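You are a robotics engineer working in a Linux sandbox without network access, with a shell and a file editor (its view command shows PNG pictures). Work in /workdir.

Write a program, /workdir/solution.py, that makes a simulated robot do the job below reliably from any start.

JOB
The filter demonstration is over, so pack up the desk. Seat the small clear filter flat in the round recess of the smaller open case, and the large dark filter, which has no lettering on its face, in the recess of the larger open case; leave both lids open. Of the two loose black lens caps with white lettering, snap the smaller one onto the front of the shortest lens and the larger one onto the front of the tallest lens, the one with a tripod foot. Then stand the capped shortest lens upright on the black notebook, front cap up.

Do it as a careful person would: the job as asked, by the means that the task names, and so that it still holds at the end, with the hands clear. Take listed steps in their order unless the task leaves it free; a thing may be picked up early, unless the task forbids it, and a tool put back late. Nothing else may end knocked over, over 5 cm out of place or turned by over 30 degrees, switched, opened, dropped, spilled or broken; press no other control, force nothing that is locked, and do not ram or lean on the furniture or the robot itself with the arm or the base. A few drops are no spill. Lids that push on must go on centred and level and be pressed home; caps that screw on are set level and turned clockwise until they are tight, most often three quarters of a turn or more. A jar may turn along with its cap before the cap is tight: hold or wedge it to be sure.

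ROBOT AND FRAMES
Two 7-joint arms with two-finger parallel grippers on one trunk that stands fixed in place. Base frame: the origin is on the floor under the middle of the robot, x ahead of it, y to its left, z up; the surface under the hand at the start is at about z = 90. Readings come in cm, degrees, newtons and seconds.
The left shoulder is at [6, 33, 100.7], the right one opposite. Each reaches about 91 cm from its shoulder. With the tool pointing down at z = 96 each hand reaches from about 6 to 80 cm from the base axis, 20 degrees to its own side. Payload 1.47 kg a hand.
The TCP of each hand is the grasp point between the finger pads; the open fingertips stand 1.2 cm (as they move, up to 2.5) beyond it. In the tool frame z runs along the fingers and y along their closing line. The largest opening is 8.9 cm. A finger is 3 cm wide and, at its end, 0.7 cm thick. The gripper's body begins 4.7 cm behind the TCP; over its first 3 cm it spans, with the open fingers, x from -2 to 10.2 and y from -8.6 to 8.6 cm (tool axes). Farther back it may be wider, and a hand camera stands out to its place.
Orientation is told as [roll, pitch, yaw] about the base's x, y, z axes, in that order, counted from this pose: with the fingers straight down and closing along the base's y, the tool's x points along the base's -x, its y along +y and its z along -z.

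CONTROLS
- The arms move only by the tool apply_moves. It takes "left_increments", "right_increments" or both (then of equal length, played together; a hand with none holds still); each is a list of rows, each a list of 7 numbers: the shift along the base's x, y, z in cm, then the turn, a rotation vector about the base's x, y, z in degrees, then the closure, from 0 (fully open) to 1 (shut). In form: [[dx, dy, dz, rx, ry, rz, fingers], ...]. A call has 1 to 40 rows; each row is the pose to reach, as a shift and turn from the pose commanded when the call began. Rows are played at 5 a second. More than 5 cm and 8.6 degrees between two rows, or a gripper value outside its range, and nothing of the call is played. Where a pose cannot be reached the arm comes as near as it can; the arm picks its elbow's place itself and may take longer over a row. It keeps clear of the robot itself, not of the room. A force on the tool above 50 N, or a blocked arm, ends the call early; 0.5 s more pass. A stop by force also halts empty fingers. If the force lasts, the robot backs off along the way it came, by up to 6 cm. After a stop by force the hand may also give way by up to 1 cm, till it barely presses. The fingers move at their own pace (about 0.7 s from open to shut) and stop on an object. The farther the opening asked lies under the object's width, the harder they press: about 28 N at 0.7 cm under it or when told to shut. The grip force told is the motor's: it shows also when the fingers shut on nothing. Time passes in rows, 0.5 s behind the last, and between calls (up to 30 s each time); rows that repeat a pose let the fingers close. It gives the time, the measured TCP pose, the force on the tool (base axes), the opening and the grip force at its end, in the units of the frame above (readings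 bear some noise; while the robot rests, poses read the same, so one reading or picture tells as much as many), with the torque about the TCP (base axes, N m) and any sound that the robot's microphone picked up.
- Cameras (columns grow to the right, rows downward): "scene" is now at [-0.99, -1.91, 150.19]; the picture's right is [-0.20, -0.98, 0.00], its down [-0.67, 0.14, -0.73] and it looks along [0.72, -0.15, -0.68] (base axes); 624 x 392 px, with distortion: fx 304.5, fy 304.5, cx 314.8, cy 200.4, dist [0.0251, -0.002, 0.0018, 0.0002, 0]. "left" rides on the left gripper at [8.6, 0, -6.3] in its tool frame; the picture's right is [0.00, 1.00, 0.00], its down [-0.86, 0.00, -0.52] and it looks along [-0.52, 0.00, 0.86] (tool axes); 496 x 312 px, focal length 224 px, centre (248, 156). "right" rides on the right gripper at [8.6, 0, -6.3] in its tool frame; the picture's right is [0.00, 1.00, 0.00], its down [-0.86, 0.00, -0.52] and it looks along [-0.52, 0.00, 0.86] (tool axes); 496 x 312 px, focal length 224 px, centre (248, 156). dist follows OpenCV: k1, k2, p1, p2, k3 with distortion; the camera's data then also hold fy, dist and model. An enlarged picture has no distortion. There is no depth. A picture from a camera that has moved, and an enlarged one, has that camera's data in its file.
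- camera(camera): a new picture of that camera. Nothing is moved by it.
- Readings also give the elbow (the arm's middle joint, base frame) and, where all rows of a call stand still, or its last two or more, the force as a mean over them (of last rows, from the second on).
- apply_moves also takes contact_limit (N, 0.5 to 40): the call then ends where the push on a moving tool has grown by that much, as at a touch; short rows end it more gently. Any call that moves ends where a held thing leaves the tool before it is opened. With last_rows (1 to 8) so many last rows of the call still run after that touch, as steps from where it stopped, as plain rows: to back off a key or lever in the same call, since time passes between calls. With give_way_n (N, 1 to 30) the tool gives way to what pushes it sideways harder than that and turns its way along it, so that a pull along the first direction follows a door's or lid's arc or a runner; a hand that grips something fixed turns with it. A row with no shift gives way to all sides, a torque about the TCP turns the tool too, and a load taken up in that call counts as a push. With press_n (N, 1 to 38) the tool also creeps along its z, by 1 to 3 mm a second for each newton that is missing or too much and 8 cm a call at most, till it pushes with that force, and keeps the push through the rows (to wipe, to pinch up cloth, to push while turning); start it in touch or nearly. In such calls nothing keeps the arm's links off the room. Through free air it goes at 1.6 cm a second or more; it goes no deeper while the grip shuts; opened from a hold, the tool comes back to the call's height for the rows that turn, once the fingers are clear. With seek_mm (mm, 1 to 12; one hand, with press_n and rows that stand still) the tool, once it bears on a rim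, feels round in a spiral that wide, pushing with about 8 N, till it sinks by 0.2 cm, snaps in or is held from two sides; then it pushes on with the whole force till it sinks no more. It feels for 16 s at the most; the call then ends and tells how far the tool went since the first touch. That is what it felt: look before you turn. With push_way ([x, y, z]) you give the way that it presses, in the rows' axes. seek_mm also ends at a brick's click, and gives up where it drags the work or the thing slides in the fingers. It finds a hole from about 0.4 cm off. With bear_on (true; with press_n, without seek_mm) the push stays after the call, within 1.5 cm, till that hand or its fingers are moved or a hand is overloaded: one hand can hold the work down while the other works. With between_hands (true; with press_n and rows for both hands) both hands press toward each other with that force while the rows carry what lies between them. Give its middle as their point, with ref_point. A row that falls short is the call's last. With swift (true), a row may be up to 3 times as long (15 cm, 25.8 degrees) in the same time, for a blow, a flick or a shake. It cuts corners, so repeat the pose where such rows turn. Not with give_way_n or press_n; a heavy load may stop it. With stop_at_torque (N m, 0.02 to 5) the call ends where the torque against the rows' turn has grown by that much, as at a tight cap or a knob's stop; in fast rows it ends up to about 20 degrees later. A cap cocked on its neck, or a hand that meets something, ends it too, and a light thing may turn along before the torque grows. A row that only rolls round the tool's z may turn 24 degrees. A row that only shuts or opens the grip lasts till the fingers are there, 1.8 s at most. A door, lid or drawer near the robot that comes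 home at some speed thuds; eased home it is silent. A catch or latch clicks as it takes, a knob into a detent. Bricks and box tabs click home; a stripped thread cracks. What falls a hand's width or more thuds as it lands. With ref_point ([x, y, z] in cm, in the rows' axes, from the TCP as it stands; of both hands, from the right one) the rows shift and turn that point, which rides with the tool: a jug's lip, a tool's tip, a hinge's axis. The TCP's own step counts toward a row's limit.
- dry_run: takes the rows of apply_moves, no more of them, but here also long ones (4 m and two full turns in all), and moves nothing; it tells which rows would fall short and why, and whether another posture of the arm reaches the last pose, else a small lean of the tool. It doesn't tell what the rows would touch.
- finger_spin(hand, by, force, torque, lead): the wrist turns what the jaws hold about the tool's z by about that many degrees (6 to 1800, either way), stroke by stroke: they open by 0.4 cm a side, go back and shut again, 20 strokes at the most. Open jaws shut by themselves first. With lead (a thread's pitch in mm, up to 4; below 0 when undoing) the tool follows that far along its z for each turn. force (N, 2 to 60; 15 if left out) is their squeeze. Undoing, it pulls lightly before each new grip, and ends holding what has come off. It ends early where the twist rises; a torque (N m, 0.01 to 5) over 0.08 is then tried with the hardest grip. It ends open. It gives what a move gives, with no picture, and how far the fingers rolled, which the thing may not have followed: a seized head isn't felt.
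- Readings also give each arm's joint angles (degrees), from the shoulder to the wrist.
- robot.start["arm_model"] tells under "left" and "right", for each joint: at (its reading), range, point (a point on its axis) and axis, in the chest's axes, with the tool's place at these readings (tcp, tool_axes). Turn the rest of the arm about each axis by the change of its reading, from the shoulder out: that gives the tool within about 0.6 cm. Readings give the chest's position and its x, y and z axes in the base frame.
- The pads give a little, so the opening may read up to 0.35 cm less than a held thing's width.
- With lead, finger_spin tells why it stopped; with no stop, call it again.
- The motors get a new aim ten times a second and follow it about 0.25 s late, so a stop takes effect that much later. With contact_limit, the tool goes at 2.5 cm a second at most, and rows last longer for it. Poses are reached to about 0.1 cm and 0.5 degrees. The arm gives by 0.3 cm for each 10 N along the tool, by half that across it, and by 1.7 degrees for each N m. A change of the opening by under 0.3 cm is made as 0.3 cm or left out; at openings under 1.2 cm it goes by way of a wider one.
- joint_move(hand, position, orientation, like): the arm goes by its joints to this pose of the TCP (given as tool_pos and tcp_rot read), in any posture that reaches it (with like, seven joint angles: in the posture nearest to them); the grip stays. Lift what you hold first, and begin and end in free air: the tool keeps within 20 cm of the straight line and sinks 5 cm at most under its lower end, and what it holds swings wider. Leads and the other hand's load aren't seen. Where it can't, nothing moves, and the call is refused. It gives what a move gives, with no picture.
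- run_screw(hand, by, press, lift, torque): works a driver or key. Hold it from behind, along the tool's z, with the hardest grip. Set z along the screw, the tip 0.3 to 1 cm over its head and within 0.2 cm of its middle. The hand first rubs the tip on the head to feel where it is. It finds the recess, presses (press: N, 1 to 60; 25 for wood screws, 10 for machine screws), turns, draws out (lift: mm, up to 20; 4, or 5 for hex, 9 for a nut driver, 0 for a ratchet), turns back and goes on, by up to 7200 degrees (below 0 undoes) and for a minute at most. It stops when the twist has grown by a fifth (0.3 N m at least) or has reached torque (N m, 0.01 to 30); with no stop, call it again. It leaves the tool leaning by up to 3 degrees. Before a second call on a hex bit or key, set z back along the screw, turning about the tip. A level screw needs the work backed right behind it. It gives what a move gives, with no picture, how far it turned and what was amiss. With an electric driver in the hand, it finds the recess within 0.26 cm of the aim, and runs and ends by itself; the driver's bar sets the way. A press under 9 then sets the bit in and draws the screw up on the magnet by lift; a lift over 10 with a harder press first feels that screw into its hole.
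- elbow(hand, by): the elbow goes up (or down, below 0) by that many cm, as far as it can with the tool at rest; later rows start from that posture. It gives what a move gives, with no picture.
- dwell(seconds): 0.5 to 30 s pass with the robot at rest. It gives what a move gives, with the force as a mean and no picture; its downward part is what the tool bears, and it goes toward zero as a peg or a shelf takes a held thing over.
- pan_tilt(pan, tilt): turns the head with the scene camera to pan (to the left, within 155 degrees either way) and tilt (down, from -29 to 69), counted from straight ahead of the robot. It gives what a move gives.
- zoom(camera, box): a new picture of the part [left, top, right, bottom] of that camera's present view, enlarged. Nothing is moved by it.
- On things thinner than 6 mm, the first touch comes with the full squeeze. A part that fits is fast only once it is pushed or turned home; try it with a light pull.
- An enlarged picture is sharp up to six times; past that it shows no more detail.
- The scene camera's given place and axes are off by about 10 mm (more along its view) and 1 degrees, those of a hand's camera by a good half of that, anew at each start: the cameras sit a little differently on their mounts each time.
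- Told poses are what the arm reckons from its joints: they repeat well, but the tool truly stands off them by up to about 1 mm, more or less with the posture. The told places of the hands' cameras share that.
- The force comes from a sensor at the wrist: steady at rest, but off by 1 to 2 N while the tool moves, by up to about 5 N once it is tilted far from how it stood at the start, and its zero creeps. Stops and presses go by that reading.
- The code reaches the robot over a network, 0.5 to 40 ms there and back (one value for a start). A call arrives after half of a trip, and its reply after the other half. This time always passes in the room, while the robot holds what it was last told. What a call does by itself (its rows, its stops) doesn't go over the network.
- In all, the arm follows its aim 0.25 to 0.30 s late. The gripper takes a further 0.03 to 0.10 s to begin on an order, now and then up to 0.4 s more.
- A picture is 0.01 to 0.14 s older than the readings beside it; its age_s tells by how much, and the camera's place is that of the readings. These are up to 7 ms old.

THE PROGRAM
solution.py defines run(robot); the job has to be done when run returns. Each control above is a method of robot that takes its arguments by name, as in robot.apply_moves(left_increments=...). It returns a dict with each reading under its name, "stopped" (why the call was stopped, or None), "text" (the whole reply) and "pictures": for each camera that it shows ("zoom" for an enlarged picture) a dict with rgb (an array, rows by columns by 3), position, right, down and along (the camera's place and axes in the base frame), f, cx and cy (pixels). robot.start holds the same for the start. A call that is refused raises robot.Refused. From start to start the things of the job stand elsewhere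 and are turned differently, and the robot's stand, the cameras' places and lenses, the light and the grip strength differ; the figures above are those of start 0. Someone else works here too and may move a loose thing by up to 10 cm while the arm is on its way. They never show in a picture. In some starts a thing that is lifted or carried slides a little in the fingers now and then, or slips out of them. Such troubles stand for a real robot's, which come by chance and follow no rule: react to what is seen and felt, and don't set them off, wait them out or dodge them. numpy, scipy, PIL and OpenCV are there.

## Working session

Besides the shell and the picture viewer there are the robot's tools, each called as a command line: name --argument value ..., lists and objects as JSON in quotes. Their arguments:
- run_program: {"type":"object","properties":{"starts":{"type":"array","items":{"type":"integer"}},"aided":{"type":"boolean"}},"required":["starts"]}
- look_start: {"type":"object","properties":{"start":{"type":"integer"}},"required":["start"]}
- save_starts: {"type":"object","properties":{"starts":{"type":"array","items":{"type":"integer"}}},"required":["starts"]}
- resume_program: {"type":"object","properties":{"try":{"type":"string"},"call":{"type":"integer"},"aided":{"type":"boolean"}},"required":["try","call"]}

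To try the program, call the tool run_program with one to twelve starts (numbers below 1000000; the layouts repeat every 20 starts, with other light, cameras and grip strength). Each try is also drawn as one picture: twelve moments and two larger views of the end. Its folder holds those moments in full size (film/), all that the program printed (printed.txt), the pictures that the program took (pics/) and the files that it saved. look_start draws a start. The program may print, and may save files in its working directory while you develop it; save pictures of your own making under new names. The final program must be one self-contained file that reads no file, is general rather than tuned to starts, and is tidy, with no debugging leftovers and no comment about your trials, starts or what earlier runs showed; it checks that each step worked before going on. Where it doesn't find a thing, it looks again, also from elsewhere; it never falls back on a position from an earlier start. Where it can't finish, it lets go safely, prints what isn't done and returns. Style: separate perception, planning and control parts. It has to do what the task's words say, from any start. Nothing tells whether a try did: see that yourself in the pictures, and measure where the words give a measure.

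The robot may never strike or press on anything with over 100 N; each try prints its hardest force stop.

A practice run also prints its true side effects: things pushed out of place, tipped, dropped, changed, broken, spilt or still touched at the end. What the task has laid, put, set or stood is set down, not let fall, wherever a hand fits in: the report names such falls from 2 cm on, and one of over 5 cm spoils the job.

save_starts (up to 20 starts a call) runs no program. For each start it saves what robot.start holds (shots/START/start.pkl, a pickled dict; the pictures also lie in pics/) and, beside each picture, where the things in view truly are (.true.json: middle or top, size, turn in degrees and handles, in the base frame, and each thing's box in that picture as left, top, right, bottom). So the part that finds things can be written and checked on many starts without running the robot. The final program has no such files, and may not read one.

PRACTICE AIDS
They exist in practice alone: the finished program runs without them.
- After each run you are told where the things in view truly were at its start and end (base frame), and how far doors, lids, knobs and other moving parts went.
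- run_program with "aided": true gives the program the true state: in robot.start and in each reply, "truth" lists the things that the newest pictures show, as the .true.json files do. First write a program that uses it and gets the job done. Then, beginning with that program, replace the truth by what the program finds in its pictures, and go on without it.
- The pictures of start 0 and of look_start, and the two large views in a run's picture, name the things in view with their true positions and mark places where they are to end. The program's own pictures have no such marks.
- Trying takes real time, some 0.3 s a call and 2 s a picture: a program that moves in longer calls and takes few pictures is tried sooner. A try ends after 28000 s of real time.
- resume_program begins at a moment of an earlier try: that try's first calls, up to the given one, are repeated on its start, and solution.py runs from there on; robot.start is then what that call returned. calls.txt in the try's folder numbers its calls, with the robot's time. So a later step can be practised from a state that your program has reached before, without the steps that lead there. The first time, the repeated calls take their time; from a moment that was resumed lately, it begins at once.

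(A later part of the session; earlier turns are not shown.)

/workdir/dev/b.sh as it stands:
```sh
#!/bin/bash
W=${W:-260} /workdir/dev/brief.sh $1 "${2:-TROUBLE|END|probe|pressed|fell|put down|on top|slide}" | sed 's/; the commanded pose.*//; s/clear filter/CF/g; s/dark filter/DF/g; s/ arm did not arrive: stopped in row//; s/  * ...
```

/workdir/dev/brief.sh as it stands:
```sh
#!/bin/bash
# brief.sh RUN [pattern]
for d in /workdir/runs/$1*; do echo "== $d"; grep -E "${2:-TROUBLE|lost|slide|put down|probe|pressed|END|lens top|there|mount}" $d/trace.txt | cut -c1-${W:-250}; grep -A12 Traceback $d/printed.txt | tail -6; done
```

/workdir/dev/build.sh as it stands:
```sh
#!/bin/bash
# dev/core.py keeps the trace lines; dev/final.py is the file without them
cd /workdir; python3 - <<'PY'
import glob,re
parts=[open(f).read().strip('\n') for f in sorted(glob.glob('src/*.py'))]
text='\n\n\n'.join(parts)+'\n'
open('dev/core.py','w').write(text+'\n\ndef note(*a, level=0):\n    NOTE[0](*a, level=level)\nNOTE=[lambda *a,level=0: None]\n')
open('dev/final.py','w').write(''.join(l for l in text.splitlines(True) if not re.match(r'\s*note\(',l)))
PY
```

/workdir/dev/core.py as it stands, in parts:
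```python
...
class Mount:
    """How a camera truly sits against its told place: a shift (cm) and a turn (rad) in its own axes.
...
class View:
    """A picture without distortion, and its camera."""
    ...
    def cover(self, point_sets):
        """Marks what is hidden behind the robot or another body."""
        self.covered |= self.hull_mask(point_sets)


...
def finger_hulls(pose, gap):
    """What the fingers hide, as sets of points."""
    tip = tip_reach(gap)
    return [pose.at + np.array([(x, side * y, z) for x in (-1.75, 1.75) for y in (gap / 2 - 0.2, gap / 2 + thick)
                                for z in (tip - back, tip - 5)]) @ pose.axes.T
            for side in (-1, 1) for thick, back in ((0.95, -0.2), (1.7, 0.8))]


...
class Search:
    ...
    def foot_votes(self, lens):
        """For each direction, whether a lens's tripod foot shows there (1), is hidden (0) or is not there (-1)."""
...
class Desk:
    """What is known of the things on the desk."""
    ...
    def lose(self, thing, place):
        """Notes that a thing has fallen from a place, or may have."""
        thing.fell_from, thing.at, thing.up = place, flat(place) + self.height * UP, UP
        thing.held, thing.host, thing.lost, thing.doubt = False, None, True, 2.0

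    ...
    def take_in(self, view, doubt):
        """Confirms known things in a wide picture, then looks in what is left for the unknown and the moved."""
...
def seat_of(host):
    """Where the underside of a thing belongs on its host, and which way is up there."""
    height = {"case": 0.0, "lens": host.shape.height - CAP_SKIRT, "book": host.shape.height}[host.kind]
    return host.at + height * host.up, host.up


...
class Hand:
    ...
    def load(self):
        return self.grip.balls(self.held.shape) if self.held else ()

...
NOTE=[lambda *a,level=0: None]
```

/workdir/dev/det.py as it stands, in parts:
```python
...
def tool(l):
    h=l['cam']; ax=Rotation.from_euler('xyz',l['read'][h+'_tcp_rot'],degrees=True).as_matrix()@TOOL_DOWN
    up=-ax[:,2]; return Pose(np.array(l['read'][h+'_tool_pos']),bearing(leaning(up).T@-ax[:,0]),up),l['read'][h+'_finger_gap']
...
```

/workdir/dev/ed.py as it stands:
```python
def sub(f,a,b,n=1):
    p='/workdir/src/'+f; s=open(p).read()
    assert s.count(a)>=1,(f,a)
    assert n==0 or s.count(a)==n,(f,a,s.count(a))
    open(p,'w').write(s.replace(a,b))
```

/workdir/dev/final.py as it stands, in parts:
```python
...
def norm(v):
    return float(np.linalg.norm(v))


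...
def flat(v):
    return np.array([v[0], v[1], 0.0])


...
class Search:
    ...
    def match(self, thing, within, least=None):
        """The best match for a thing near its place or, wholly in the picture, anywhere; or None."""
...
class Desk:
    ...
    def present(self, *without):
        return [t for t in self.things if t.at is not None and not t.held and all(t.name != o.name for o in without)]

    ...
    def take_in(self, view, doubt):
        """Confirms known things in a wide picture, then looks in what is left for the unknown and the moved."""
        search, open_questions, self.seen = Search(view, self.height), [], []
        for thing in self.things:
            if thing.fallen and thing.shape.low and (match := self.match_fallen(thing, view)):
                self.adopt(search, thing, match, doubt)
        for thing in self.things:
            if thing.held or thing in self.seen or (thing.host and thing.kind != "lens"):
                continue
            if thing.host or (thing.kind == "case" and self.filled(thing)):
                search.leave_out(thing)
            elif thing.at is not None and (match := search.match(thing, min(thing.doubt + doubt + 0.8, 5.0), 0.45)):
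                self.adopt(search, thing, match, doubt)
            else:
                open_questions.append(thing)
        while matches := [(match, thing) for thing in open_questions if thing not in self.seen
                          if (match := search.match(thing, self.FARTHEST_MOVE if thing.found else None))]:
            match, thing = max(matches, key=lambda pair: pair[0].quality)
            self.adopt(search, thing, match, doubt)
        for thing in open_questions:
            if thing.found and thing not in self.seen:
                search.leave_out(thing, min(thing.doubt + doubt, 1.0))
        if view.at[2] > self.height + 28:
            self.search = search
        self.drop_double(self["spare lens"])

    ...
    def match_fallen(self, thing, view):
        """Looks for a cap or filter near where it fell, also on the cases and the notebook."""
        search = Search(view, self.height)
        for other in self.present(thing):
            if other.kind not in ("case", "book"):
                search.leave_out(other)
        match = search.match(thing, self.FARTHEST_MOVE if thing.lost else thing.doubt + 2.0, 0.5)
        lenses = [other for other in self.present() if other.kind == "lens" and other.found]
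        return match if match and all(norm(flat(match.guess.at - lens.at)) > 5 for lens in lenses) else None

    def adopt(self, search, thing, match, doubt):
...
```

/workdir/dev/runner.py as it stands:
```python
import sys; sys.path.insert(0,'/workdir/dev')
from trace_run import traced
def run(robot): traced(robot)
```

```bash
cd /workdir; cat > dev/k2013.py <<'E'
import sys,json; sys.path.insert(0,'dev')
import core; from core import *
core.NOTE[0]=lambda *a,level=0: print('   ',*[x.name if isinstance(x,Thing) else x for x in a]) if a[0]=='seen' else None
def pic(n):
    p=json.load(open(f'runs/073_start2013/pics/{n}_zoom.json')); p['rgb']=cv2.imread(f'runs/073_start2013/pics/{n}_zoom.png')[:,:,::-1]; return p
def desk():
    D=Desk()
    for n,at,yaw in (('notebook',(52.4,-24.1),17),('tall lens',(51.9,35),-91),('large case',(54,7.1),0),('small case',(56.8,20.5),172),('short lens',(47.8,-6.2),0)):
        t=D[n]; t.at=np.array([*at,90+t.rest_height]); t.yaw=yaw; t.doubt=0.1
    for a,b in (('clear filter','small case'),('dark filter','large case'),('small cap','short lens')):
        D[a].host=D[b]; D[a].at=seat_of(D[b])[0]; D[a].doubt=.3
    D['tall lens'].foot_votes[90]=5
    D.lose(D['large cap'],np.array([49,34,117.]))
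    return D
M=Mount(pic(704))
for n in (711,740,771,794,845,867):
    D=desk(); print(n); p=pic(n); v=View(p,M)
    ax=v.told_axes; tool=ax@np.array([[0,1,0],[-.856,0,-.517],[-.517,0,.856]])
    class P: pass
    pose=P(); pose.axes=tool; pose.at=v.told_at-tool@[8.6,0,-6.3]
    v.cover(finger_hulls(pose,8.9))
    D.take_in(v,0.8)
E
python3 dev/k2013.py
```

```text
711
    seen notebook 0.48 [ 51.88 -24.05  90.  ] 17 
    seen short lens 0.89 [47.6  -6.35 90.  ] 0 
    seen large cap 0.3 [51.1  34.04 90.  ] 0 MOVED
740
    seen large cap 0.33 [54.04 34.04 90.  ] 0 MOVED
771
    seen large cap 0.25 [53.07 34.61 90.  ] 0 MOVED
794
    seen notebook 0.47 [ 51.92 -24.09  90.  ] 17 
    seen short lens 0.89 [47.69 -6.28 90.  ] 0 
    seen large cap 0.31 [51.08 34.04 90.  ] 0 MOVED
845
    seen short lens 0.99 [47.59 -6.11 90.  ] 0 
867
    seen notebook 0.51 [ 52.4  -23.86  90.  ] 17 
    seen short lens 0.91 [47.69 -6.26 90.  ] 0 
    seen large cap 0.28 [51.07 34.1  90.  ] 0 MOVED
```

```bash
cd /workdir/dev; PYTHONPATH=. python3 - <<'E'
from ed import sub
sub('b2_things.py','''        while matches := [(match, thing) for thing in open_questions if thing not in self.seen
                          if (match := search.match(thing, self.FARTHEST_MOVE if thing.found else None))]:
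''','''        while matches := [(match, thing) for thing in open_questions if thing not in self.seen
                          if self.possible(match := search.match(thing, self.FARTHEST_MOVE if thing.found else None))]:
''')
sub('b2_things.py','''        lenses = [other for other in self.present() if other.kind == "lens" and other.found]
        return match if match and all(norm(flat(match.guess.at - lens.at)) > 5 for lens in lenses) else None
''','''        return match if self.possible(match) else None

    def possible(self, match):
        """What looks like a flat thing right under a lens is that lens's own lower end."""
        lenses = [lens for lens in (self["tall lens"], self["short lens"]) if lens.found and not lens.held]
        return match is not None and (match.guess.kind in ("lens", "book")
                                      or all(norm(flat(match.guess.at - lens.at)) > 5 for lens in lenses))
''')
E
cd ..; grep -n "self.low\|def low\|\.low\b" src/b1_views.py | head; bash dev/build.sh; python3 dev/lint.py dev/final.py; python3 dev/k2013.py; cp dev/runner.py solution.py
```

```text
108:        self.low = self.height < 1 and not hollow
163:    light, warmth = (red + green) / 2, np.maximum(red - blue, 0) * shape.low
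unused def run 2338
undefined set()
711
    seen notebook 0.48 [ 51.88 -24.05  90.  ] 17 
    seen short lens 0.89 [47.6  -6.35 90.  ] 0 
    seen large cap 0.3 [51.1  34.04 90.  ] 0 MOVED
740
    seen large cap 0.33 [54.04 34.04 90.  ] 0 MOVED
771
    seen large cap 0.25 [53.07 34.61 90.  ] 0 MOVED
794
    seen notebook 0.47 [ 51.92 -24.09  90.  ] 17 
    seen short lens 0.89 [47.69 -6.28 90.  ] 0 
    seen large cap 0.31 [51.08 34.04 90.  ] 0 MOVED
845
    seen short lens 0.99 [47.59 -6.11 90.  ] 0 
867
    seen notebook 0.51 [ 52.4  -23.86  90.  ] 17 
    seen short lens 0.91 [47.69 -6.26 90.  ] 0 
    seen large cap 0.28 [51.07 34.1  90.  ] 0 MOVED
```

```bash
cd /workdir/dev; PYTHONPATH=. python3 - <<'E'
from ed import sub
sub('b2_things.py','''            elif thing.at is not None and (match := search.match(thing, min(thing.doubt + doubt + 0.8, 5.0), 0.45)):
''','''            elif thing.at is not None \\
                    and self.possible(match := search.match(thing, min(thing.doubt + doubt + 0.8, 5.0), 0.45)):
''')
E
cd ..; bash dev/build.sh; python3 dev/lint.py dev/final.py; python3 dev/k2013.py; cp dev/final.py solution.py
```

```text
unused def run 2339
undefined set()
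711
    seen notebook 0.48 [ 51.88 -24.05  90.  ] 17 
    seen short lens 0.89 [47.6  -6.35 90.  ] 0 
740
771
794
    seen notebook 0.47 [ 51.92 -24.09  90.  ] 17 
    seen short lens 0.89 [47.69 -6.28 90.  ] 0 
845
    seen short lens 0.99 [47.59 -6.11 90.  ] 0 
867
    seen notebook 0.51 [ 52.4  -23.86  90.  ] 17 
    seen short lens 0.91 [47.69 -6.26 90.  ] 0 
```

```bash
cd /workdir; cp dev/runner.py solution.py
```

```text
(no output)
```

run_program --starts '[1180,1181,1182,1183,1184,1185,1186,1187,1188,1189]' --aided true

```text
start 1180: the program ran to its end; ended at 905 s after 586 calls; force stops 0; side effects: none; picture: runs/076_start1180/film.png
truly, at the start (base frame, cm): 58mm UV filter middle [42.4, -4.5, 90.3], turned -67.0 degrees; 58mm UV filter case top [59.4, 1.5, 90.3], turned 147.0 degrees; 77mm polarizing filter middle [34.0, -13.0, 90.2], turned -90.0 degrees; 77mm polarizing filter case top [49.0, -13.0, 90.3], turned 90.0 degrees; standard prime lens middle [43.0, -26.0, 93.6], turned -90.0 degrees; telephoto zoom lens middle [47.0, 15.0, 101.5], turned -90.0 degrees; standard prime rear cap middle [43.0, -26.0, 90.7], turned -90.0 degrees; notebook middle [47.0, -43.0, 90.6], turned -90.0 degrees; telephoto lens focus ring middle [47.0, 15.0, 107.3], turned to 0.0 degrees (shut 0.0, open 110.0); telephoto lens zoom ring middle [47.0, 15.0, 102.5], turned to 0.0 degrees (shut 0.0, open 80.0); standard lens focus ring middle [43.0, -26.0, 94.9], turned to 0.0 degrees (shut 0.0, open 110.0); tripod collar middle [47.0, 13.6, 97.2], turned to 0.0 degrees (shut 0.0, open 90.0); standard prime front cap middle [32.0, -29.0, 90.4], turned -90.0 degrees; 77mm polarizer ring middle [34.0, -13.0, 90.6], turned to -0.0 degrees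 (shut 0.0, open 360.0); telephoto zoom front cap middle [33.0, 15.0, 90.4], turned -90.0 degrees; telephoto zoom rear cap middle [47.0, 15.0, 90.7], turned -90.0 degrees
truly, at the end (base frame, cm): 58mm UV filter middle [59.5, 1.6, 90.7], turned -32.0 degrees; 58mm UV filter case top [59.5, 1.5, 90.3], turned 148.0 degrees; 77mm polarizing filter middle [48.8, -12.7, 90.5], turned -85.0 degrees; 77mm polarizing filter case top [48.8, -12.7, 90.3], turned 88.0 degrees; standard prime lens middle [47.4, -43.2, 94.9], turned -94.0 degrees; telephoto zoom lens middle [47.1, 15.0, 101.5], turned -90.0 degrees; standard prime rear cap middle [47.4, -43.2, 92.0], turned -94.0 degrees; notebook middle [47.0, -43.0, 90.6], turned -90.0 degrees
truly, parts that move: telephoto lens focus ring turns from 0 (shut) to 110 (open) degrees: 0 at the start, 0 to 0 on the way, 0 at the end; telephoto lens zoom ring turns from 0 (shut) to 80 (open) degrees: 0 at the start, 0 to 0 on the way, 0 at the end; standard lens focus ring turns from 0 (shut) to 110 (open) degrees: 0 at the start, 0 to 0 on the way, 0 at the end; tripod collar turns from 0 (shut) to 90 (open) degrees: 0 at the start, 0 to 0 on the way, 0 at the end; 77mm polarizer ring turns from 0 (shut) to 360 (open) degrees: -0 at the start, -0.8 to 0.1 on the way, 0.1 at the end; 77mm polarizing filter case lid turns from 0 (shut) to 175 (open) degrees: 175 at the start, 175 to 175 on the way, 175 at the end; 58mm UV filter case lid turns from 0 (shut) to 175 (open) degrees: 175 at the start, 175 to 175 on the way, 175 at the end; 58mm neutral density filter case lid turns from 0 (shut) to 175 (open) degrees: -0 at the start, -0 to -0 on the way, -0 at the end
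cpu 20 pics 85

start 1181: the program ran to its end; ended at 861 s after 554 calls; force stops 0; side effects: none; picture: runs/076_start1181/film.png
truly, at the start (base frame, cm): 58mm UV filter middle [40.9, 9.9, 90.3], turned 38.0 degrees; 58mm UV filter case top [57.7, 16.7, 90.3], turned 83.0 degrees; 77mm polarizing filter middle [44.0, 2.0, 90.2], turned -90.0 degrees; 77mm polarizing filter case top [59.0, 2.0, 90.3], turned 90.0 degrees; standard prime lens middle [53.0, -11.0, 93.6], turned -90.0 degrees; telephoto zoom lens middle [57.0, 30.0, 101.5], turned -90.0 degrees; standard prime rear cap middle [53.0, -11.0, 90.7], turned -90.0 degrees; notebook middle [57.0, -28.0, 90.6], turned -90.0 degrees; telephoto lens focus ring middle [57.0, 30.0, 107.3], turned to 0.0 degrees (shut 0.0, open 110.0); telephoto lens zoom ring middle [57.0, 30.0, 102.5], turned to 0.0 degrees (shut 0.0, open 80.0); standard lens focus ring middle [53.0, -11.0, 94.9], turned to 0.0 degrees (shut 0.0, open 110.0); standard prime front cap middle [42.0, -14.0, 90.4], turned -90.0 degrees; tripod collar middle [57.0, 28.6, 97.2], turned to 0.0 degrees (shut 0.0, open 90.0); telephoto zoom front cap middle [43.0, 30.0, 90.4], turned -90.0 degrees; 77mm polarizer ring middle [44.0, 2.0, 90.6], turned to -0.0 degrees (shut 0.0, open 360.0); 58mm UV filter case middle [57.7, 16.7, 90.4], turned 83.0 degrees
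truly, at the end (base frame, cm): 58mm UV filter middle [56.6, 13.8, 90.7], turned 31.0 degrees; 58mm UV filter case top [56.5, 13.8, 90.3], turned 83.0 degrees; 77mm polarizing filter middle [59.0, 2.0, 90.5], turned -61.0 degrees; 77mm polarizing filter case top [59.0, 2.0, 90.3], turned 90.0 degrees; standard prime lens middle [57.2, -28.1, 94.9], turned -89.0 degrees; telephoto zoom lens middle [57.0, 30.0, 101.5], turned -90.0 degrees; standard prime rear cap middle [57.2, -28.1, 92.0], turned -89.0 degrees; notebook middle [57.0, -28.0, 90.6], turned -90.0 degrees
truly, parts that move: telephoto lens focus ring turns from 0 (shut) to 110 (open) degrees: 0 at the start, 0 to 0 on the way, 0 at the end; telephoto lens zoom ring turns from 0 (shut) to 80 (open) degrees: 0 at the start, 0 to 0 on the way, 0 at the end; standard lens focus ring turns from 0 (shut) to 110 (open) degrees: 0 at the start, 0 to 0 on the way, 0 at the end; tripod collar turns from 0 (shut) to 90 (open) degrees: 0 at the start, 0 to 0 on the way, 0 at the end; 77mm polarizer ring turns from 0 (shut) to 360 (open) degrees: -0 at the start, -1.6 to -0 on the way, -1.6 at the end; 58mm UV filter case lid turns from 0 (shut) to 175 (open) degrees: 175 at the start, 175 to 175 on the way, 175 at the end; 77mm polarizing filter case lid turns from 0 (shut) to 175 (open) degrees: 175 at the start, 175 to 175 on the way, 175 at the end; 58mm neutral density filter case lid turns from 0 (shut) to 175 (open) degrees: -0 at the start, -0 to -0 on the way, -0 at the end
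cpu 26 pics 81

start 1182: the program ran to its end; ended at 1093 s after 686 calls; force stops 0; side effects: none; picture: runs/076_start1182/film.png
truly, at the start (base frame, cm): 58mm UV filter middle [42.3, 10.9, 90.3], turned -146.0 degrees; 58mm UV filter case top [66.3, 20.4, 90.3], turned -94.0 degrees; 77mm polarizing filter middle [39.0, 2.0, 90.2], turned -90.0 degrees; 77mm polarizing filter case top [54.0, 2.0, 90.3], turned 90.0 degrees; standard prime lens middle [48.0, -11.0, 93.6], turned -90.0 degrees; telephoto zoom lens middle [52.0, 30.0, 101.5], turned -90.0 degrees; standard prime rear cap middle [48.0, -11.0, 90.7], turned -90.0 degrees; notebook middle [51.1, -26.7, 90.6], turned -87.0 degrees; telephoto lens focus ring middle [52.0, 30.0, 107.3], turned to 0.0 degrees (shut 0.0, open 110.0); telephoto lens zoom ring middle [52.0, 30.0, 102.5], turned to 0.0 degrees (shut 0.0, open 80.0); standard lens focus ring middle [48.0, -11.0, 94.9], turned to 0.0 degrees (shut 0.0, open 110.0); standard prime front cap middle [37.0, -14.0, 90.4], turned -90.0 degrees; tripod collar middle [52.0, 28.6, 97.2], turned to 0.0 degrees (shut 0.0, open 90.0); 77mm polarizer ring middle [39.0, 2.0, 90.6], turned to -0.0 degrees (shut 0.0, open 360.0); telephoto zoom front cap middle [38.0, 30.0, 90.4], turned -90.0 degrees; telephoto zoom rear cap middle [52.0, 30.0, 90.7], turned -90.0 degrees
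truly, at the end (base frame, cm): 58mm UV filter middle [66.3, 20.5, 90.7], turned -143.0 degrees; 58mm UV filter case top [66.2, 20.4, 90.3], turned -94.0 degrees; 77mm polarizing filter middle [54.1, 2.2, 90.5], turned -17.0 degrees; 77mm polarizing filter case top [54.1, 2.1, 90.3], turned 89.0 degrees; standard prime lens middle [51.1, -26.7, 94.9], turned -90.0 degrees; telephoto zoom lens middle [52.0, 30.0, 101.5], turned -90.0 degrees; standard prime rear cap middle [51.1, -26.7, 92.0], turned -90.0 degrees; notebook middle [51.1, -26.7, 90.6], turned -87.0 degrees
truly, parts that move: telephoto lens focus ring turns from 0 (shut) to 110 (open) degrees: 0 at the start, 0 to 0 on the way, 0 at the end; telephoto lens zoom ring turns from 0 (shut) to 80 (open) degrees: 0 at the start, 0 to 0 on the way, 0 at the end; standard lens focus ring turns from 0 (shut) to 110 (open) degrees: 0 at the start, 0 to 0 on the way, 0 at the end; tripod collar turns from 0 (shut) to 90 (open) degrees: 0 at the start, 0 to 0 on the way, 0 at the end; 77mm polarizer ring turns from 0 (shut) to 360 (open) degrees: -0 at the start, -0.3 to 0.1 on the way, 0.1 at the end; 58mm UV filter case lid turns from 0 (shut) to 175 (open) degrees: 175 at the start, 175 to 175 on the way, 175 at the end; 77mm polarizing filter case lid turns from 0 (shut) to 175 (open) degrees: 175 at the start, 175 to 175 on the way, 175 at the end; 58mm polarizing filter case lid turns from 0 (shut) to 175 (open) degrees: -0 at the start, -0 to -0 on the way, -0 at the end
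cpu 26 pics 105

start 1183: the program ran to its end; ended at 916 s after 568 calls; force stops 0; side effects: none; picture: runs/076_start1183/film.png
truly, at the start (base frame, cm): 58mm UV filter middle [37.3, 16.5, 90.3], turned -123.0 degrees; 58mm UV filter case top [59.4, 16.4, 90.3], turned -141.0 degrees; 77mm polarizing filter middle [44.0, 7.0, 90.2], turned -90.0 degrees; 77mm polarizing filter case top [59.0, 7.3, 90.9], turned 90.0 degrees; standard prime lens middle [53.0, -6.0, 93.6], turned -90.0 degrees; telephoto zoom lens middle [57.0, 35.0, 101.5], turned -90.0 degrees; standard prime rear cap middle [53.0, -6.0, 90.7], turned -90.0 degrees; notebook middle [57.0, -23.0, 90.6], turned -90.0 degrees; telephoto lens focus ring middle [57.0, 35.0, 107.3], turned to 0.0 degrees (shut 0.0, open 110.0); telephoto lens zoom ring middle [57.0, 35.0, 102.5], turned to 0.0 degrees (shut 0.0, open 80.0); standard prime front cap middle [42.0, -9.0, 90.4], turned -90.0 degrees; standard lens focus ring middle [53.0, -6.0, 94.9], turned to 0.0 degrees (shut 0.0, open 110.0); telephoto zoom front cap middle [43.0, 35.0, 90.4], turned -90.0 degrees; tripod collar middle [57.0, 33.6, 97.2], turned to 0.0 degrees (shut 0.0, open 90.0); 77mm polarizer ring middle [44.0, 7.0, 90.6], turned to -0.0 degrees (shut 0.0, open 360.0); 58mm UV filter case lid middle [54.4, 22.5, 90.5], turned to 175.0 degrees (shut 0.0, open 175.0)
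truly, at the end (base frame, cm): 58mm UV filter middle [59.5, 16.6, 90.7], turned -123.0 degrees; 58mm UV filter case top [59.4, 16.5, 90.3], turned -140.0 degrees; 77mm polarizing filter middle [58.2, 5.2, 90.5], turned -45.0 degrees; 77mm polarizing filter case top [58.2, 5.2, 90.3], turned 90.0 degrees; standard prime lens middle [57.1, -22.9, 94.9], turned -84.0 degrees; telephoto zoom lens middle [57.0, 34.9, 101.5], turned -90.0 degrees; standard prime rear cap middle [57.1, -22.9, 92.0], turned -84.0 degrees; notebook middle [57.0, -23.0, 90.6], turned -90.0 degrees
truly, parts that move: telephoto lens focus ring turns from 0 (shut) to 110 (open) degrees: 0 at the start, 0 to 0 on the way, 0 at the end; telephoto lens zoom ring turns from 0 (shut) to 80 (open) degrees: 0 at the start, 0 to 0 on the way, 0 at the end; standard lens focus ring turns from 0 (shut) to 110 (open) degrees: 0 at the start, 0 to 0.4 on the way, 0.4 at the end; tripod collar turns from 0 (shut) to 90 (open) degrees: 0 at the start, 0 to 0 on the way, 0 at the end; 77mm polarizer ring turns from 0 (shut) to 360 (open) degrees: -0 at the start, -4.9 to -0 on the way, -4.9 at the end; 58mm UV filter case lid turns from 0 (shut) to 175 (open) degrees: 175 at the start, 175 to 175 on the way, 175 at the end; 77mm polarizing filter case lid turns from 0 (shut) to 175 (open) degrees: 175 at the start, 175 to 175 on the way, 175 at the end; 58mm polarizing filter case lid turns from 0 (shut) to 175 (open) degrees: -0 at the start, -0 to -0 on the way, -0 at the end
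cpu 34 pics 92

start 1184: the program ran to its end; ended at 940 s after 611 calls; force stops 0; side effects: none; picture: runs/076_start1184/film.png
truly, at the start (base frame, cm): 58mm UV filter middle [42.2, 4.5, 90.3], turned 61.0 degrees; 58mm UV filter case top [65.7, 1.0, 90.3], turned 129.0 degrees; 77mm polarizing filter middle [34.0, -8.0, 90.2], turned -90.0 degrees; 77mm polarizing filter case top [49.0, -8.0, 90.3], turned 90.0 degrees; standard prime lens middle [43.0, -21.0, 93.6], turned -90.0 degrees; telephoto zoom lens middle [47.0, 20.0, 101.5], turned -90.0 degrees; standard prime rear cap middle [43.0, -21.0, 90.7], turned -90.0 degrees; notebook middle [46.2, -38.9, 90.6], turned -5.0 degrees; telephoto lens focus ring middle [47.0, 20.0, 107.3], turned to 0.0 degrees (shut 0.0, open 110.0); telephoto lens zoom ring middle [47.0, 20.0, 102.5], turned to 0.0 degrees (shut 0.0, open 80.0); tripod collar middle [47.0, 18.6, 97.2], turned to 0.0 degrees (shut 0.0, open 90.0); standard lens focus ring middle [43.0, -21.0, 94.9], turned to 0.0 degrees (shut 0.0, open 110.0); 77mm polarizer ring middle [34.0, -8.0, 90.6], turned to -0.0 degrees (shut 0.0, open 360.0); standard prime front cap middle [32.0, -24.0, 90.4], turned -90.0 degrees; telephoto zoom front cap middle [33.0, 20.0, 90.4], turned -90.0 degrees; telephoto zoom rear cap middle [47.0, 20.0, 90.7], turned -90.0 degrees
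truly, at the end (base frame, cm): 58mm UV filter middle [65.7, 1.2, 90.7], turned 126.0 degrees; 58mm UV filter case top [65.8, 1.2, 90.3], turned 129.0 degrees; 77mm polarizing filter middle [48.9, -7.8, 90.5], turned -93.0 degrees; 77mm polarizing filter case top [49.0, -7.8, 90.3], turned 89.0 degrees; standard prime lens middle [46.7, -38.9, 94.9], turned -87.0 degrees; telephoto zoom lens middle [47.0, 20.0, 101.5], turned -90.0 degrees; standard prime rear cap middle [46.7, -38.9, 92.0], turned -87.0 degrees; notebook middle [46.2, -38.9, 90.6], turned -5.0 degrees
truly, parts that move: telephoto lens focus ring turns from 0 (shut) to 110 (open) degrees: 0 at the start, 0 to 0 on the way, 0 at the end; telephoto lens zoom ring turns from 0 (shut) to 80 (open) degrees: 0 at the start, 0 to 0 on the way, 0 at the end; tripod collar turns from 0 (shut) to 90 (open) degrees: 0 at the start, 0 to 0 on the way, 0 at the end; standard lens focus ring turns from 0 (shut) to 110 (open) degrees: 0 at the start, 0 to 0 on the way, 0 at the end; 77mm polarizer ring turns from 0 (shut) to 360 (open) degrees: -0 at the start, -0.3 to -0 on the way, -0.3 at the end; wide lens focus ring turns from 0 (shut) to 110 (open) degrees: 0 at the start, 0 to 0 on the way, 0 at the end; 77mm polarizing filter case lid turns from 0 (shut) to 175 (open) degrees: 175 at the start, 175 to 175 on the way, 175 at the end; 58mm UV filter case lid turns from 0 (shut) to 175 (open) degrees: 175 at the start, 175 to 175 on the way, 175 at the end
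cpu 24 pics 91

start 1185: the program ran to its end; ended at 926 s after 572 calls; force stops 0; side effects: none; picture: runs/076_start1185/film.png
truly, at the start (base frame, cm): 58mm UV filter middle [32.8, 3.6, 90.3], turned 166.0 degrees; 58mm UV filter case top [55.9, 14.8, 90.3], turned 65.0 degrees; 77mm polarizing filter middle [39.0, -3.0, 90.2], turned -90.0 degrees; 77mm polarizing filter case top [54.0, -3.0, 90.3], turned 90.0 degrees; standard prime lens middle [48.0, -16.0, 93.6], turned -90.0 degrees; telephoto zoom lens middle [52.0, 25.0, 101.5], turned -90.0 degrees; standard prime rear cap middle [48.0, -16.0, 90.7], turned -90.0 degrees; notebook middle [52.0, -33.0, 90.6], turned -90.0 degrees; telephoto lens focus ring middle [52.0, 25.0, 107.3], turned to 0.0 degrees (shut 0.0, open 110.0); telephoto lens zoom ring middle [52.0, 25.0, 102.5], turned to 0.0 degrees (shut 0.0, open 80.0); tripod collar middle [52.0, 23.6, 97.2], turned to 0.0 degrees (shut 0.0, open 90.0); 77mm polarizer ring middle [39.0, -3.0, 90.6], turned to -0.0 degrees (shut 0.0, open 360.0); standard lens focus ring middle [48.0, -16.0, 94.9], turned to 0.0 degrees (shut 0.0, open 110.0); telephoto zoom front cap middle [38.0, 25.0, 90.4], turned -90.0 degrees; standard prime front cap middle [37.0, -19.0, 90.4], turned -90.0 degrees; telephoto zoom rear cap middle [52.0, 25.0, 90.7], turned -90.0 degrees
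truly, at the end (base frame, cm): 58mm UV filter middle [57.6, 11.3, 90.7], turned -167.0 degrees; 58mm UV filter case top [57.6, 11.2, 90.3], turned 65.0 degrees; 77mm polarizing filter middle [54.0, -2.8, 90.5], turned -61.0 degrees; 77mm polarizing filter case top [54.0, -2.9, 90.3], turned 89.0 degrees; standard prime lens middle [52.4, -33.3, 94.9], turned -92.0 degrees; telephoto zoom lens middle [52.0, 25.0, 101.5], turned -90.0 degrees; standard prime rear cap middle [52.4, -33.3, 92.0], turned -92.0 degrees; notebook middle [52.0, -33.0, 90.6], turned -90.0 degrees
truly, parts that move: telephoto lens focus ring turns from 0 (shut) to 110 (open) degrees: 0 at the start, 0 to 0 on the way, 0 at the end; telephoto lens zoom ring turns from 0 (shut) to 80 (open) degrees: 0 at the start, 0 to 0 on the way, 0 at the end; tripod collar turns from 0 (shut) to 90 (open) degrees: 0 at the start, 0 to 0 on the way, 0 at the end; 77mm polarizer ring turns from 0 (shut) to 360 (open) degrees: -0 at the start, -0.1 to -0 on the way, -0 at the end; standard lens focus ring turns from 0 (shut) to 110 (open) degrees: 0 at the start, 0 to 0 on the way, 0 at the end; 58mm UV filter case lid turns from 0 (shut) to 175 (open) degrees: 175 at the start, 175 to 175 on the way, 175 at the end; 77mm polarizing filter case lid turns from 0 (shut) to 175 (open) degrees: 175 at the start, 175 to 175 on the way, 175 at the end; 58mm neutral density filter case lid turns from 0 (shut) to 175 (open) degrees: -0 at the start, -0 to -0 on the way, -0 at the end
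cpu 29 pics 93

start 1186: the program ran to its end; ended at 880 s after 536 calls; force stops 0; side effects: none; picture: runs/076_start1186/film.png
truly, at the start (base frame, cm): 58mm UV filter middle [39.4, 10.6, 90.3], turned 168.0 degrees; 58mm UV filter case top [62.4, 14.8, 90.3], turned 168.0 degrees; 77mm polarizing filter middle [39.0, -8.0, 90.2], turned -90.0 degrees; 77mm polarizing filter case top [54.0, -8.0, 90.3], turned 90.0 degrees; standard prime lens middle [48.0, -21.0, 93.6], turned -90.0 degrees; telephoto zoom lens middle [52.0, 20.0, 101.5], turned -90.0 degrees; standard prime rear cap middle [48.0, -21.0, 90.7], turned -90.0 degrees; notebook middle [52.0, -38.0, 90.6], turned -90.0 degrees; standard lens focus ring middle [48.0, -21.0, 94.9], turned to 0.0 degrees (shut 0.0, open 110.0); telephoto lens focus ring middle [52.0, 20.0, 107.3], turned to 0.0 degrees (shut 0.0, open 110.0); standard prime front cap middle [37.0, -24.0, 90.4], turned -90.0 degrees; 77mm polarizer ring middle [39.0, -8.0, 90.6], turned to -0.0 degrees (shut 0.0, open 360.0); telephoto lens zoom ring middle [52.0, 20.0, 102.5], turned to 0.0 degrees (shut 0.0, open 80.0); 77mm polarizing filter case middle [54.0, -8.0, 90.4], turned 90.0 degrees; tripod collar middle [52.0, 18.6, 97.2], turned to 0.0 degrees (shut 0.0, open 90.0); telephoto zoom front cap middle [38.0, 20.0, 90.4], turned -90.0 degrees
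truly, at the end (base frame, cm): 58mm UV filter middle [65.5, 14.9, 90.7], turned 137.0 degrees; 58mm UV filter case top [65.4, 14.9, 90.3], turned 169.0 degrees; 77mm polarizing filter middle [54.0, -7.9, 90.5], turned -91.0 degrees; 77mm polarizing filter case top [54.0, -7.9, 90.3], turned 90.0 degrees; standard prime lens middle [52.4, -38.0, 94.9], turned -92.0 degrees; telephoto zoom lens middle [52.1, 20.0, 101.5], turned -90.0 degrees; standard prime rear cap middle [52.4, -38.0, 92.0], turned -92.0 degrees; notebook middle [52.0, -38.0, 90.6], turned -90.0 degrees
truly, parts that move: standard lens focus ring turns from 0 (shut) to 110 (open) degrees: 0 at the start, 0 to 0 on the way, 0 at the end; telephoto lens focus ring turns from 0 (shut) to 110 (open) degrees: 0 at the start, 0 to 0 on the way, 0 at the end; 77mm polarizer ring turns from 0 (shut) to 360 (open) degrees: -0 at the start, -0.1 to 0.2 on the way, 0.2 at the end; telephoto lens zoom ring turns from 0 (shut) to 80 (open) degrees: 0 at the start, 0 to 0 on the way, 0 at the end; tripod collar turns from 0 (shut) to 90 (open) degrees: 0 at the start, 0 to 0 on the way, 0 at the end; 77mm polarizing filter case lid turns from 0 (shut) to 175 (open) degrees: 175 at the start, 175 to 175 on the way, 175 at the end; 58mm neutral density filter case lid turns from 0 (shut) to 175 (open) degrees: -0 at the start, -0 to -0 on the way, -0 at the end; 58mm UV filter case lid turns from 0 (shut) to 175 (open) degrees: 175 at the start, 175 to 175 on the way, 175 at the end
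cpu 30 pics 80

start 1187: the program ran to its end; ended at 1301 s after 777 calls; force stops 0; side effects: none; picture: runs/076_start1187/film.png
truly, at the start (base frame, cm): 58mm UV filter middle [39.7, 3.7, 90.3], turned -165.0 degrees; 58mm UV filter case top [72.5, 11.3, 90.7], turned -43.0 degrees; 77mm polarizing filter middle [44.0, -3.0, 90.2], turned -90.0 degrees; 77mm polarizing filter case top [58.9, -3.1, 90.6], turned 91.0 degrees; standard prime lens middle [53.0, -16.0, 93.6], turned -90.0 degrees; telephoto zoom lens middle [57.0, 25.0, 101.5], turned -90.0 degrees; standard prime rear cap middle [53.0, -16.0, 90.7], turned -90.0 degrees; notebook middle [57.0, -33.0, 90.6], turned -90.0 degrees; telephoto lens focus ring middle [57.0, 25.0, 107.3], turned to 0.0 degrees (shut 0.0, open 110.0); telephoto lens zoom ring middle [57.0, 25.0, 102.5], turned to 0.0 degrees (shut 0.0, open 80.0); standard lens focus ring middle [53.0, -16.0, 94.9], turned to 0.0 degrees (shut 0.0, open 110.0); standard prime front cap middle [42.0, -19.0, 90.4], turned -90.0 degrees; telephoto zoom front cap middle [43.0, 25.0, 90.4], turned -90.0 degrees; tripod collar middle [57.0, 23.6, 97.2], turned to 0.0 degrees (shut 0.0, open 90.0); 77mm polarizer ring middle [44.0, -3.0, 90.6], turned to 0.0 degrees (shut 0.0, open 360.0); telephoto zoom rear cap middle [57.0, 25.0, 90.7], turned -90.0 degrees
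truly, at the end (base frame, cm): 58mm UV filter middle [70.9, 15.1, 90.7], turned -80.0 degrees; 58mm UV filter case top [70.9, 15.1, 90.3], turned -39.0 degrees; 77mm polarizing filter middle [58.4, -2.4, 90.5], turned -62.0 degrees; 77mm polarizing filter case top [58.4, -2.4, 90.3], turned 97.0 degrees; standard prime lens middle [57.3, -33.1, 94.9], turned -90.0 degrees; telephoto zoom lens middle [57.1, 25.0, 101.5], turned -90.0 degrees; standard prime rear cap middle [57.3, -33.1, 92.0], turned -90.0 degrees; notebook middle [57.0, -33.0, 90.6], turned -90.0 degrees
truly, parts that move: telephoto lens focus ring turns from 0 (shut) to 110 (open) degrees: 0 at the start, 0 to 0 on the way, 0 at the end; telephoto lens zoom ring turns from 0 (shut) to 80 (open) degrees: 0 at the start, 0 to 0 on the way, 0 at the end; standard lens focus ring turns from 0 (shut) to 110 (open) degrees: 0 at the start, 0 to 0 on the way, 0 at the end; tripod collar turns from 0 (shut) to 90 (open) degrees: 0 at the start, 0 to 0 on the way, 0 at the end; 77mm polarizer ring turns from 0 (shut) to 360 (open) degrees: 0 at the start, -0.3 to 0 on the way, -0.3 at the end; 58mm UV filter case lid turns from 0 (shut) to 175 (open) degrees: 175 at the start, 175 to 175 on the way, 175 at the end; 77mm polarizing filter case lid turns from 0 (shut) to 175 (open) degrees: 175 at the start, 175 to 175 on the way, 175 at the end; 58mm neutral density filter case lid turns from 0 (shut) to 175 (open) degrees: -0 at the start, -0 to -0 on the way, -0 at the end
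cpu 46 pics 135

start 1188: the program ran to its end; ended at 855 s after 541 calls; force stops 0; side effects: none; picture: runs/076_start1188/film.png
truly, at the start (base frame, cm): 58mm UV filter middle [38.0, 14.7, 90.3], turned 99.0 degrees; 58mm UV filter case top [67.1, 19.5, 90.3], turned 164.0 degrees; 77mm polarizing filter middle [34.0, -3.0, 90.2], turned -90.0 degrees; 77mm polarizing filter case top [49.0, -3.0, 90.3], turned 90.0 degrees; standard prime lens middle [43.0, -16.0, 93.6], turned -90.0 degrees; telephoto zoom lens middle [47.0, 25.0, 101.5], turned -90.0 degrees; standard prime rear cap middle [43.0, -16.0, 90.7], turned -90.0 degrees; notebook middle [47.0, -33.0, 90.6], turned -90.0 degrees; telephoto lens focus ring middle [47.0, 25.0, 107.3], turned to 0.0 degrees (shut 0.0, open 110.0); standard lens focus ring middle [43.0, -16.0, 94.9], turned to 0.0 degrees (shut 0.0, open 110.0); standard prime front cap middle [32.0, -19.0, 90.4], turned -90.0 degrees; telephoto lens zoom ring middle [47.0, 25.0, 102.5], turned to 0.0 degrees (shut 0.0, open 80.0); tripod collar middle [47.0, 23.6, 97.2], turned to 0.0 degrees (shut 0.0, open 90.0); telephoto zoom front cap middle [33.0, 25.0, 90.4], turned -90.0 degrees; 77mm polarizer ring middle [34.0, -3.0, 90.6], turned to -0.0 degrees (shut 0.0, open 360.0)
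truly, at the end (base frame, cm): 58mm UV filter middle [67.1, 19.6, 90.7], turned 146.0 degrees; 58mm UV filter case top [67.1, 19.5, 90.3], turned 164.0 degrees; 77mm polarizing filter middle [48.9, -2.8, 90.5], turned -60.0 degrees; 77mm polarizing filter case top [49.0, -2.9, 90.3], turned 89.0 degrees; standard prime lens middle [47.2, -33.2, 94.9], turned -94.0 degrees; telephoto zoom lens middle [47.1, 25.0, 101.5], turned -90.0 degrees; standard prime rear cap middle [47.2, -33.2, 92.0], turned -94.0 degrees; notebook middle [47.0, -33.0, 90.6], turned -90.0 degrees
truly, parts that move: telephoto lens focus ring turns from 0 (shut) to 110 (open) degrees: 0 at the start, 0 to 0 on the way, 0 at the end; standard lens focus ring turns from 0 (shut) to 110 (open) degrees: 0 at the start, 0 to 0 on the way, 0 at the end; telephoto lens zoom ring turns from 0 (shut) to 80 (open) degrees: 0 at the start, 0 to 0 on the way, 0 at the end; tripod collar turns from 0 (shut) to 90 (open) degrees: 0 at the start, 0 to 0 on the way, 0 at the end; 77mm polarizer ring turns from 0 (shut) to 360 (open) degrees: -0 at the start, -0.2 to -0 on the way, -0.2 at the end; 77mm polarizing filter case lid turns from 0 (shut) to 175 (open) degrees: 175 at the start, 175 to 175 on the way, 175 at the end; 58mm neutral density filter case lid turns from 0 (shut) to 175 (open) degrees: -0 at the start, -0 to -0 on the way, -0 at the end; wide lens focus ring turns from 0 (shut) to 110 (open) degrees: 0 at the start, 0 to 0 on the way, 0 at the end
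cpu 22 pics 86

start 1189: the program ran to its end; ended at 779 s after 505 calls; force stops 0; side effects: none; picture: runs/076_start1189/film.png
truly, at the start (base frame, cm): 58mm UV filter middle [18.3, 47.3, 90.3], turned 4.0 degrees; 58mm UV filter case top [30.8, 71.1, 90.3], turned 175.0 degrees; 77mm polarizing filter middle [33.2, 36.1, 90.2], turned -45.0 degrees; 77mm polarizing filter case top [43.8, 46.7, 90.3], turned 135.0 degrees; standard prime lens middle [48.8, 33.2, 93.6], turned -45.0 degrees; telephoto zoom lens middle [22.6, 65.0, 101.5], turned -45.0 degrees; standard prime rear cap middle [48.8, 33.2, 90.7], turned -45.0 degrees; notebook middle [65.0, 23.7, 90.6], turned -142.0 degrees; focus hold button middle [22.0, 60.9, 105.0], slid to -0.0 (shut 0.0, open 0.1); telephoto lens focus ring middle [22.6, 65.0, 107.3], turned to 0.0 degrees (shut 0.0, open 110.0); 77mm polarizer ring middle [33.2, 36.1, 90.6], turned to -0.0 degrees (shut 0.0, open 360.0); standard lens focus ring middle [48.8, 33.2, 94.9], turned to 0.0 degrees (shut 0.0, open 110.0); telephoto lens zoom ring middle [22.6, 65.0, 102.5], turned to 0.0 degrees (shut 0.0, open 80.0); 77mm polarizing filter case middle [43.8, 46.7, 90.4], turned 135.0 degrees; tripod collar middle [23.6, 64.1, 97.2], turned to 0.0 degrees (shut 0.0, open 90.0); standard prime front cap middle [43.1, 23.3, 90.4], turned -45.0 degrees
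truly, at the end (base frame, cm): 58mm UV filter middle [33.4, 72.2, 90.7], turned 39.0 degrees; 58mm UV filter case top [33.5, 72.3, 90.3], turned 176.0 degrees; 77mm polarizing filter middle [43.9, 46.7, 90.5], turned -21.0 degrees; 77mm polarizing filter case top [43.9, 46.7, 90.3], turned 135.0 degrees; standard prime lens middle [64.9, 23.8, 94.9], turned -44.0 degrees; telephoto zoom lens middle [22.7, 65.0, 101.5], turned -45.0 degrees; standard prime rear cap middle [64.9, 23.8, 92.0], turned -44.0 degrees; notebook middle [65.0, 23.7, 90.6], turned -142.0 degrees; telephoto zoom front cap middle [22.7, 65.0, 112.3], turned -46.0 degrees; telephoto lens focus ring middle [22.7, 65.0, 107.3], turned to 0.0 degrees (shut 0.0, open 110.0); focus hold button middle [22.0, 60.8, 105.0], slid to -0.0 (shut 0.0, open 0.1); telephoto lens zoom ring middle [22.7, 65.0, 102.5], turned to 0.0 degrees (shut 0.0, open 80.0); tripod collar middle [23.7, 64.1, 97.2], turned to 0.0 degrees (shut 0.0, open 90.0); telephoto zoom rear cap middle [22.7, 65.0, 90.7], turned -45.0 degrees; 58mm UV filter case middle [33.5, 72.3, 90.4], turned 176.0 degrees
truly, parts that move: focus hold button slides from 0 (shut) to 1 (open) mm: -0 at the start, -0 to -0 on the way, -0 at the end; telephoto lens focus ring turns from 0 (shut) to 110 (open) degrees: 0 at the start, 0 to 0 on the way, 0 at the end; 77mm polarizer ring turns from 0 (shut) to 360 (open) degrees: -0 at the start, -0.7 to -0 on the way, -0.7 at the end; standard lens focus ring turns from 0 (shut) to 110 (open) degrees: 0 at the start, 0 to 0 on the way, 0 at the end; telephoto lens zoom ring turns from 0 (shut) to 80 (open) degrees: 0 at the start, 0 to 0 on the way, 0 at the end; tripod collar turns from 0 (shut) to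 90 (open) degrees: 0 at the start, 0 to 0 on the way, 0 at the end; 77mm polarizing filter case lid turns from 0 (shut) to 175 (open) degrees: 175 at the start, 175 to 175 on the way, 175 at the end; 58mm neutral density filter case lid turns from 0 (shut) to 175 (open) degrees: -0 at the start, -0 to -0 on the way, -0 at the end
cpu 22 pics 78
```

```bash
cd /workdir; W=200 dev/b.sh 076 'TROUBLE|END|fell|slide|on top|double' | sed 's/^END.*small cap: /END sc/; s/| short lens.*//' | cut -c1-150
```

```text
== 076_start1180
473s #51 TROUBLE the DF did not lie flat in its recess
END sc[0. 0. 2.9] t0/0 z[97.4, 98.2] | large cap: [ 0. 0. 10.9] t0/0 z[112.0, 112.7] | sh
== 076_start1181
247s #35 slide small case [57.7 16.7 t0 z90.0 y83.0] [-1.1 -2.8 0. ] 0.00 left (merit 4.02 yaw 92 lean 30)
END sc[0. 0. 2.9] t0/0 z[97.4, 98.2] | large cap: [ 0. 0. 10.8] t0/0 z[112.0, 112.7] | sh
== 076_start1182
427s #51 TROUBLE the left hand lost what it held
428s #51 fell DF [50.6 2.1 t1 z90.5 y-33.0] [52.1 1.7 90. ] [52.1 1.7 96.1]
446s #54 on top DF [50.6 2.1 t1 z90.5 y-33.0] large case [50.48617015 2.42210027 90.32447914]
561s #67 TROUBLE the left hand lost what it held
562s #67 fell DF [38.6 2.4 t0 z90.0 y-45.0] [38.6 2.4 90. ] [38.6 2.4 95.5]
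END sc[0. 0. 2.9] t0/0 z[97.4, 98.2] | large cap: [ 0. 0. 10.8] t0/0 z[112.0, 112.7] | sh
== 076_start1183
163s #21 TROUBLE the tall lens could not be measured
312s #46 slide large case [59.0 7.3 t5 z90.0 y90.0] [-1.1 -2.8 0. ] 0.00 right (merit 4.01 yaw 217 lean 0)
END sc[0. 0. 2.9] t0/0 z[97.4, 98.2] | large cap: [ 0. 0. 10.8] t0/0 z[112.0, 112.7] | sh
== 076_start1184
305s #40 TROUBLE the left hand lost what it held
306s #40 fell CF [55.6 2.2 t0 z90.0 y93.0] [62. 1.2 90. ] [62. 1.2 96.1]
324s #43 on top CF [55.6 2.2 t0 z90.0 y93.0] small case None
END sc[0. 0. 2.9] t0/0 z[97.4, 98.2] | large cap: [ 0. 0. 10.8] t0/0 z[112.0, 112.7
== 076_start1185
247s #33 slide small case [55.9 14.8 t0 z90.0 y65.0] [ 1.6 -3.9 0. ] 0.00 left (merit 0.83 yaw 110 lean 30)
336s #44 double spare lens [52.6 25.4 90. ]
352s #48 TROUBLE the CF has been moved
523s #66 double spare lens [52.3 25.2 90. ]
END sc[0. 0. 2.9] t0/0 z[97.4, 98.2] | large cap: [ 0. 0. 10.9] t0/0 z[112.0, 112.7] | sh
== 076_start1186
259s #34 slide small case [62.4 14.8 t0 z90.0 y168.0] [3. 0. 0.] 0.00 left (merit 3.49 yaw 122 lean 15)
END sc[0. 0. 2.9] t0/0 z[97.4, 98.2] | large cap: [ 0. 0. 10.9] t0/0 z[112.0, 112.7] | sh
== 076_start1187
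84s #8 TROUBLE the left hand finds no clear way
298s #42 slide small case [72.5 11.3 t5 z90.0 y-43.0] [-1.6 3.9 0. ] 0.00 left (merit 3.62 yaw 212 lean 15)
405s #57 TROUBLE the CF has been moved
513s #71 TROUBLE the left hand lost what it held
514s #71 fell CF [70.8 15.1 t1 z90.3 y-130.0] [71. 15. 90.1] [71. 15. 93.6]
535s #74 on top CF [70.8 15.1 t1 z90.3 y-130.0] small case [70.96051993 15.18378774 90.43298123]
1040s #114 TROUBLE the left hand lost what it held
1041s #114 fell large cap [55.1 25.9 t0 z112.2 y-87.0] [55.7 26.6 90.1] [ 55.7 26.6 117.8]
1056s #117 on top large cap [55.1 25.9 t0 z112.2 y-87.0] tall lens [ 55.10964289 25.83523789 112.04707217]
END sc[0. 0. 2.9] t0/0 z[97.4, 98.2] | large cap: [ 0. 0. 10.8] t0/0 z[112.0, 112.7] | sh
== 076_start1188
300s #41 TROUBLE the fingers missed the CF
END sc[0. 0. 2.9] t0/0 z[97.4, 98.2] | large cap: [ 0. 0. 10.8] t0/0 z[112.0, 112.7] |
== 076_start1189
204s #32 slide small case [30.8 71.1 t0 z90.0 y175.0] [2.8 1.1 0. ] 0.00 left (merit 3.27 yaw 217 lean 15)
END sc[0. 0. 2.9] t0/0 z[97.4, 98.2] | large cap: [ 0. 0. 10.8] t0/0 z[112.0, 112.7] |
```

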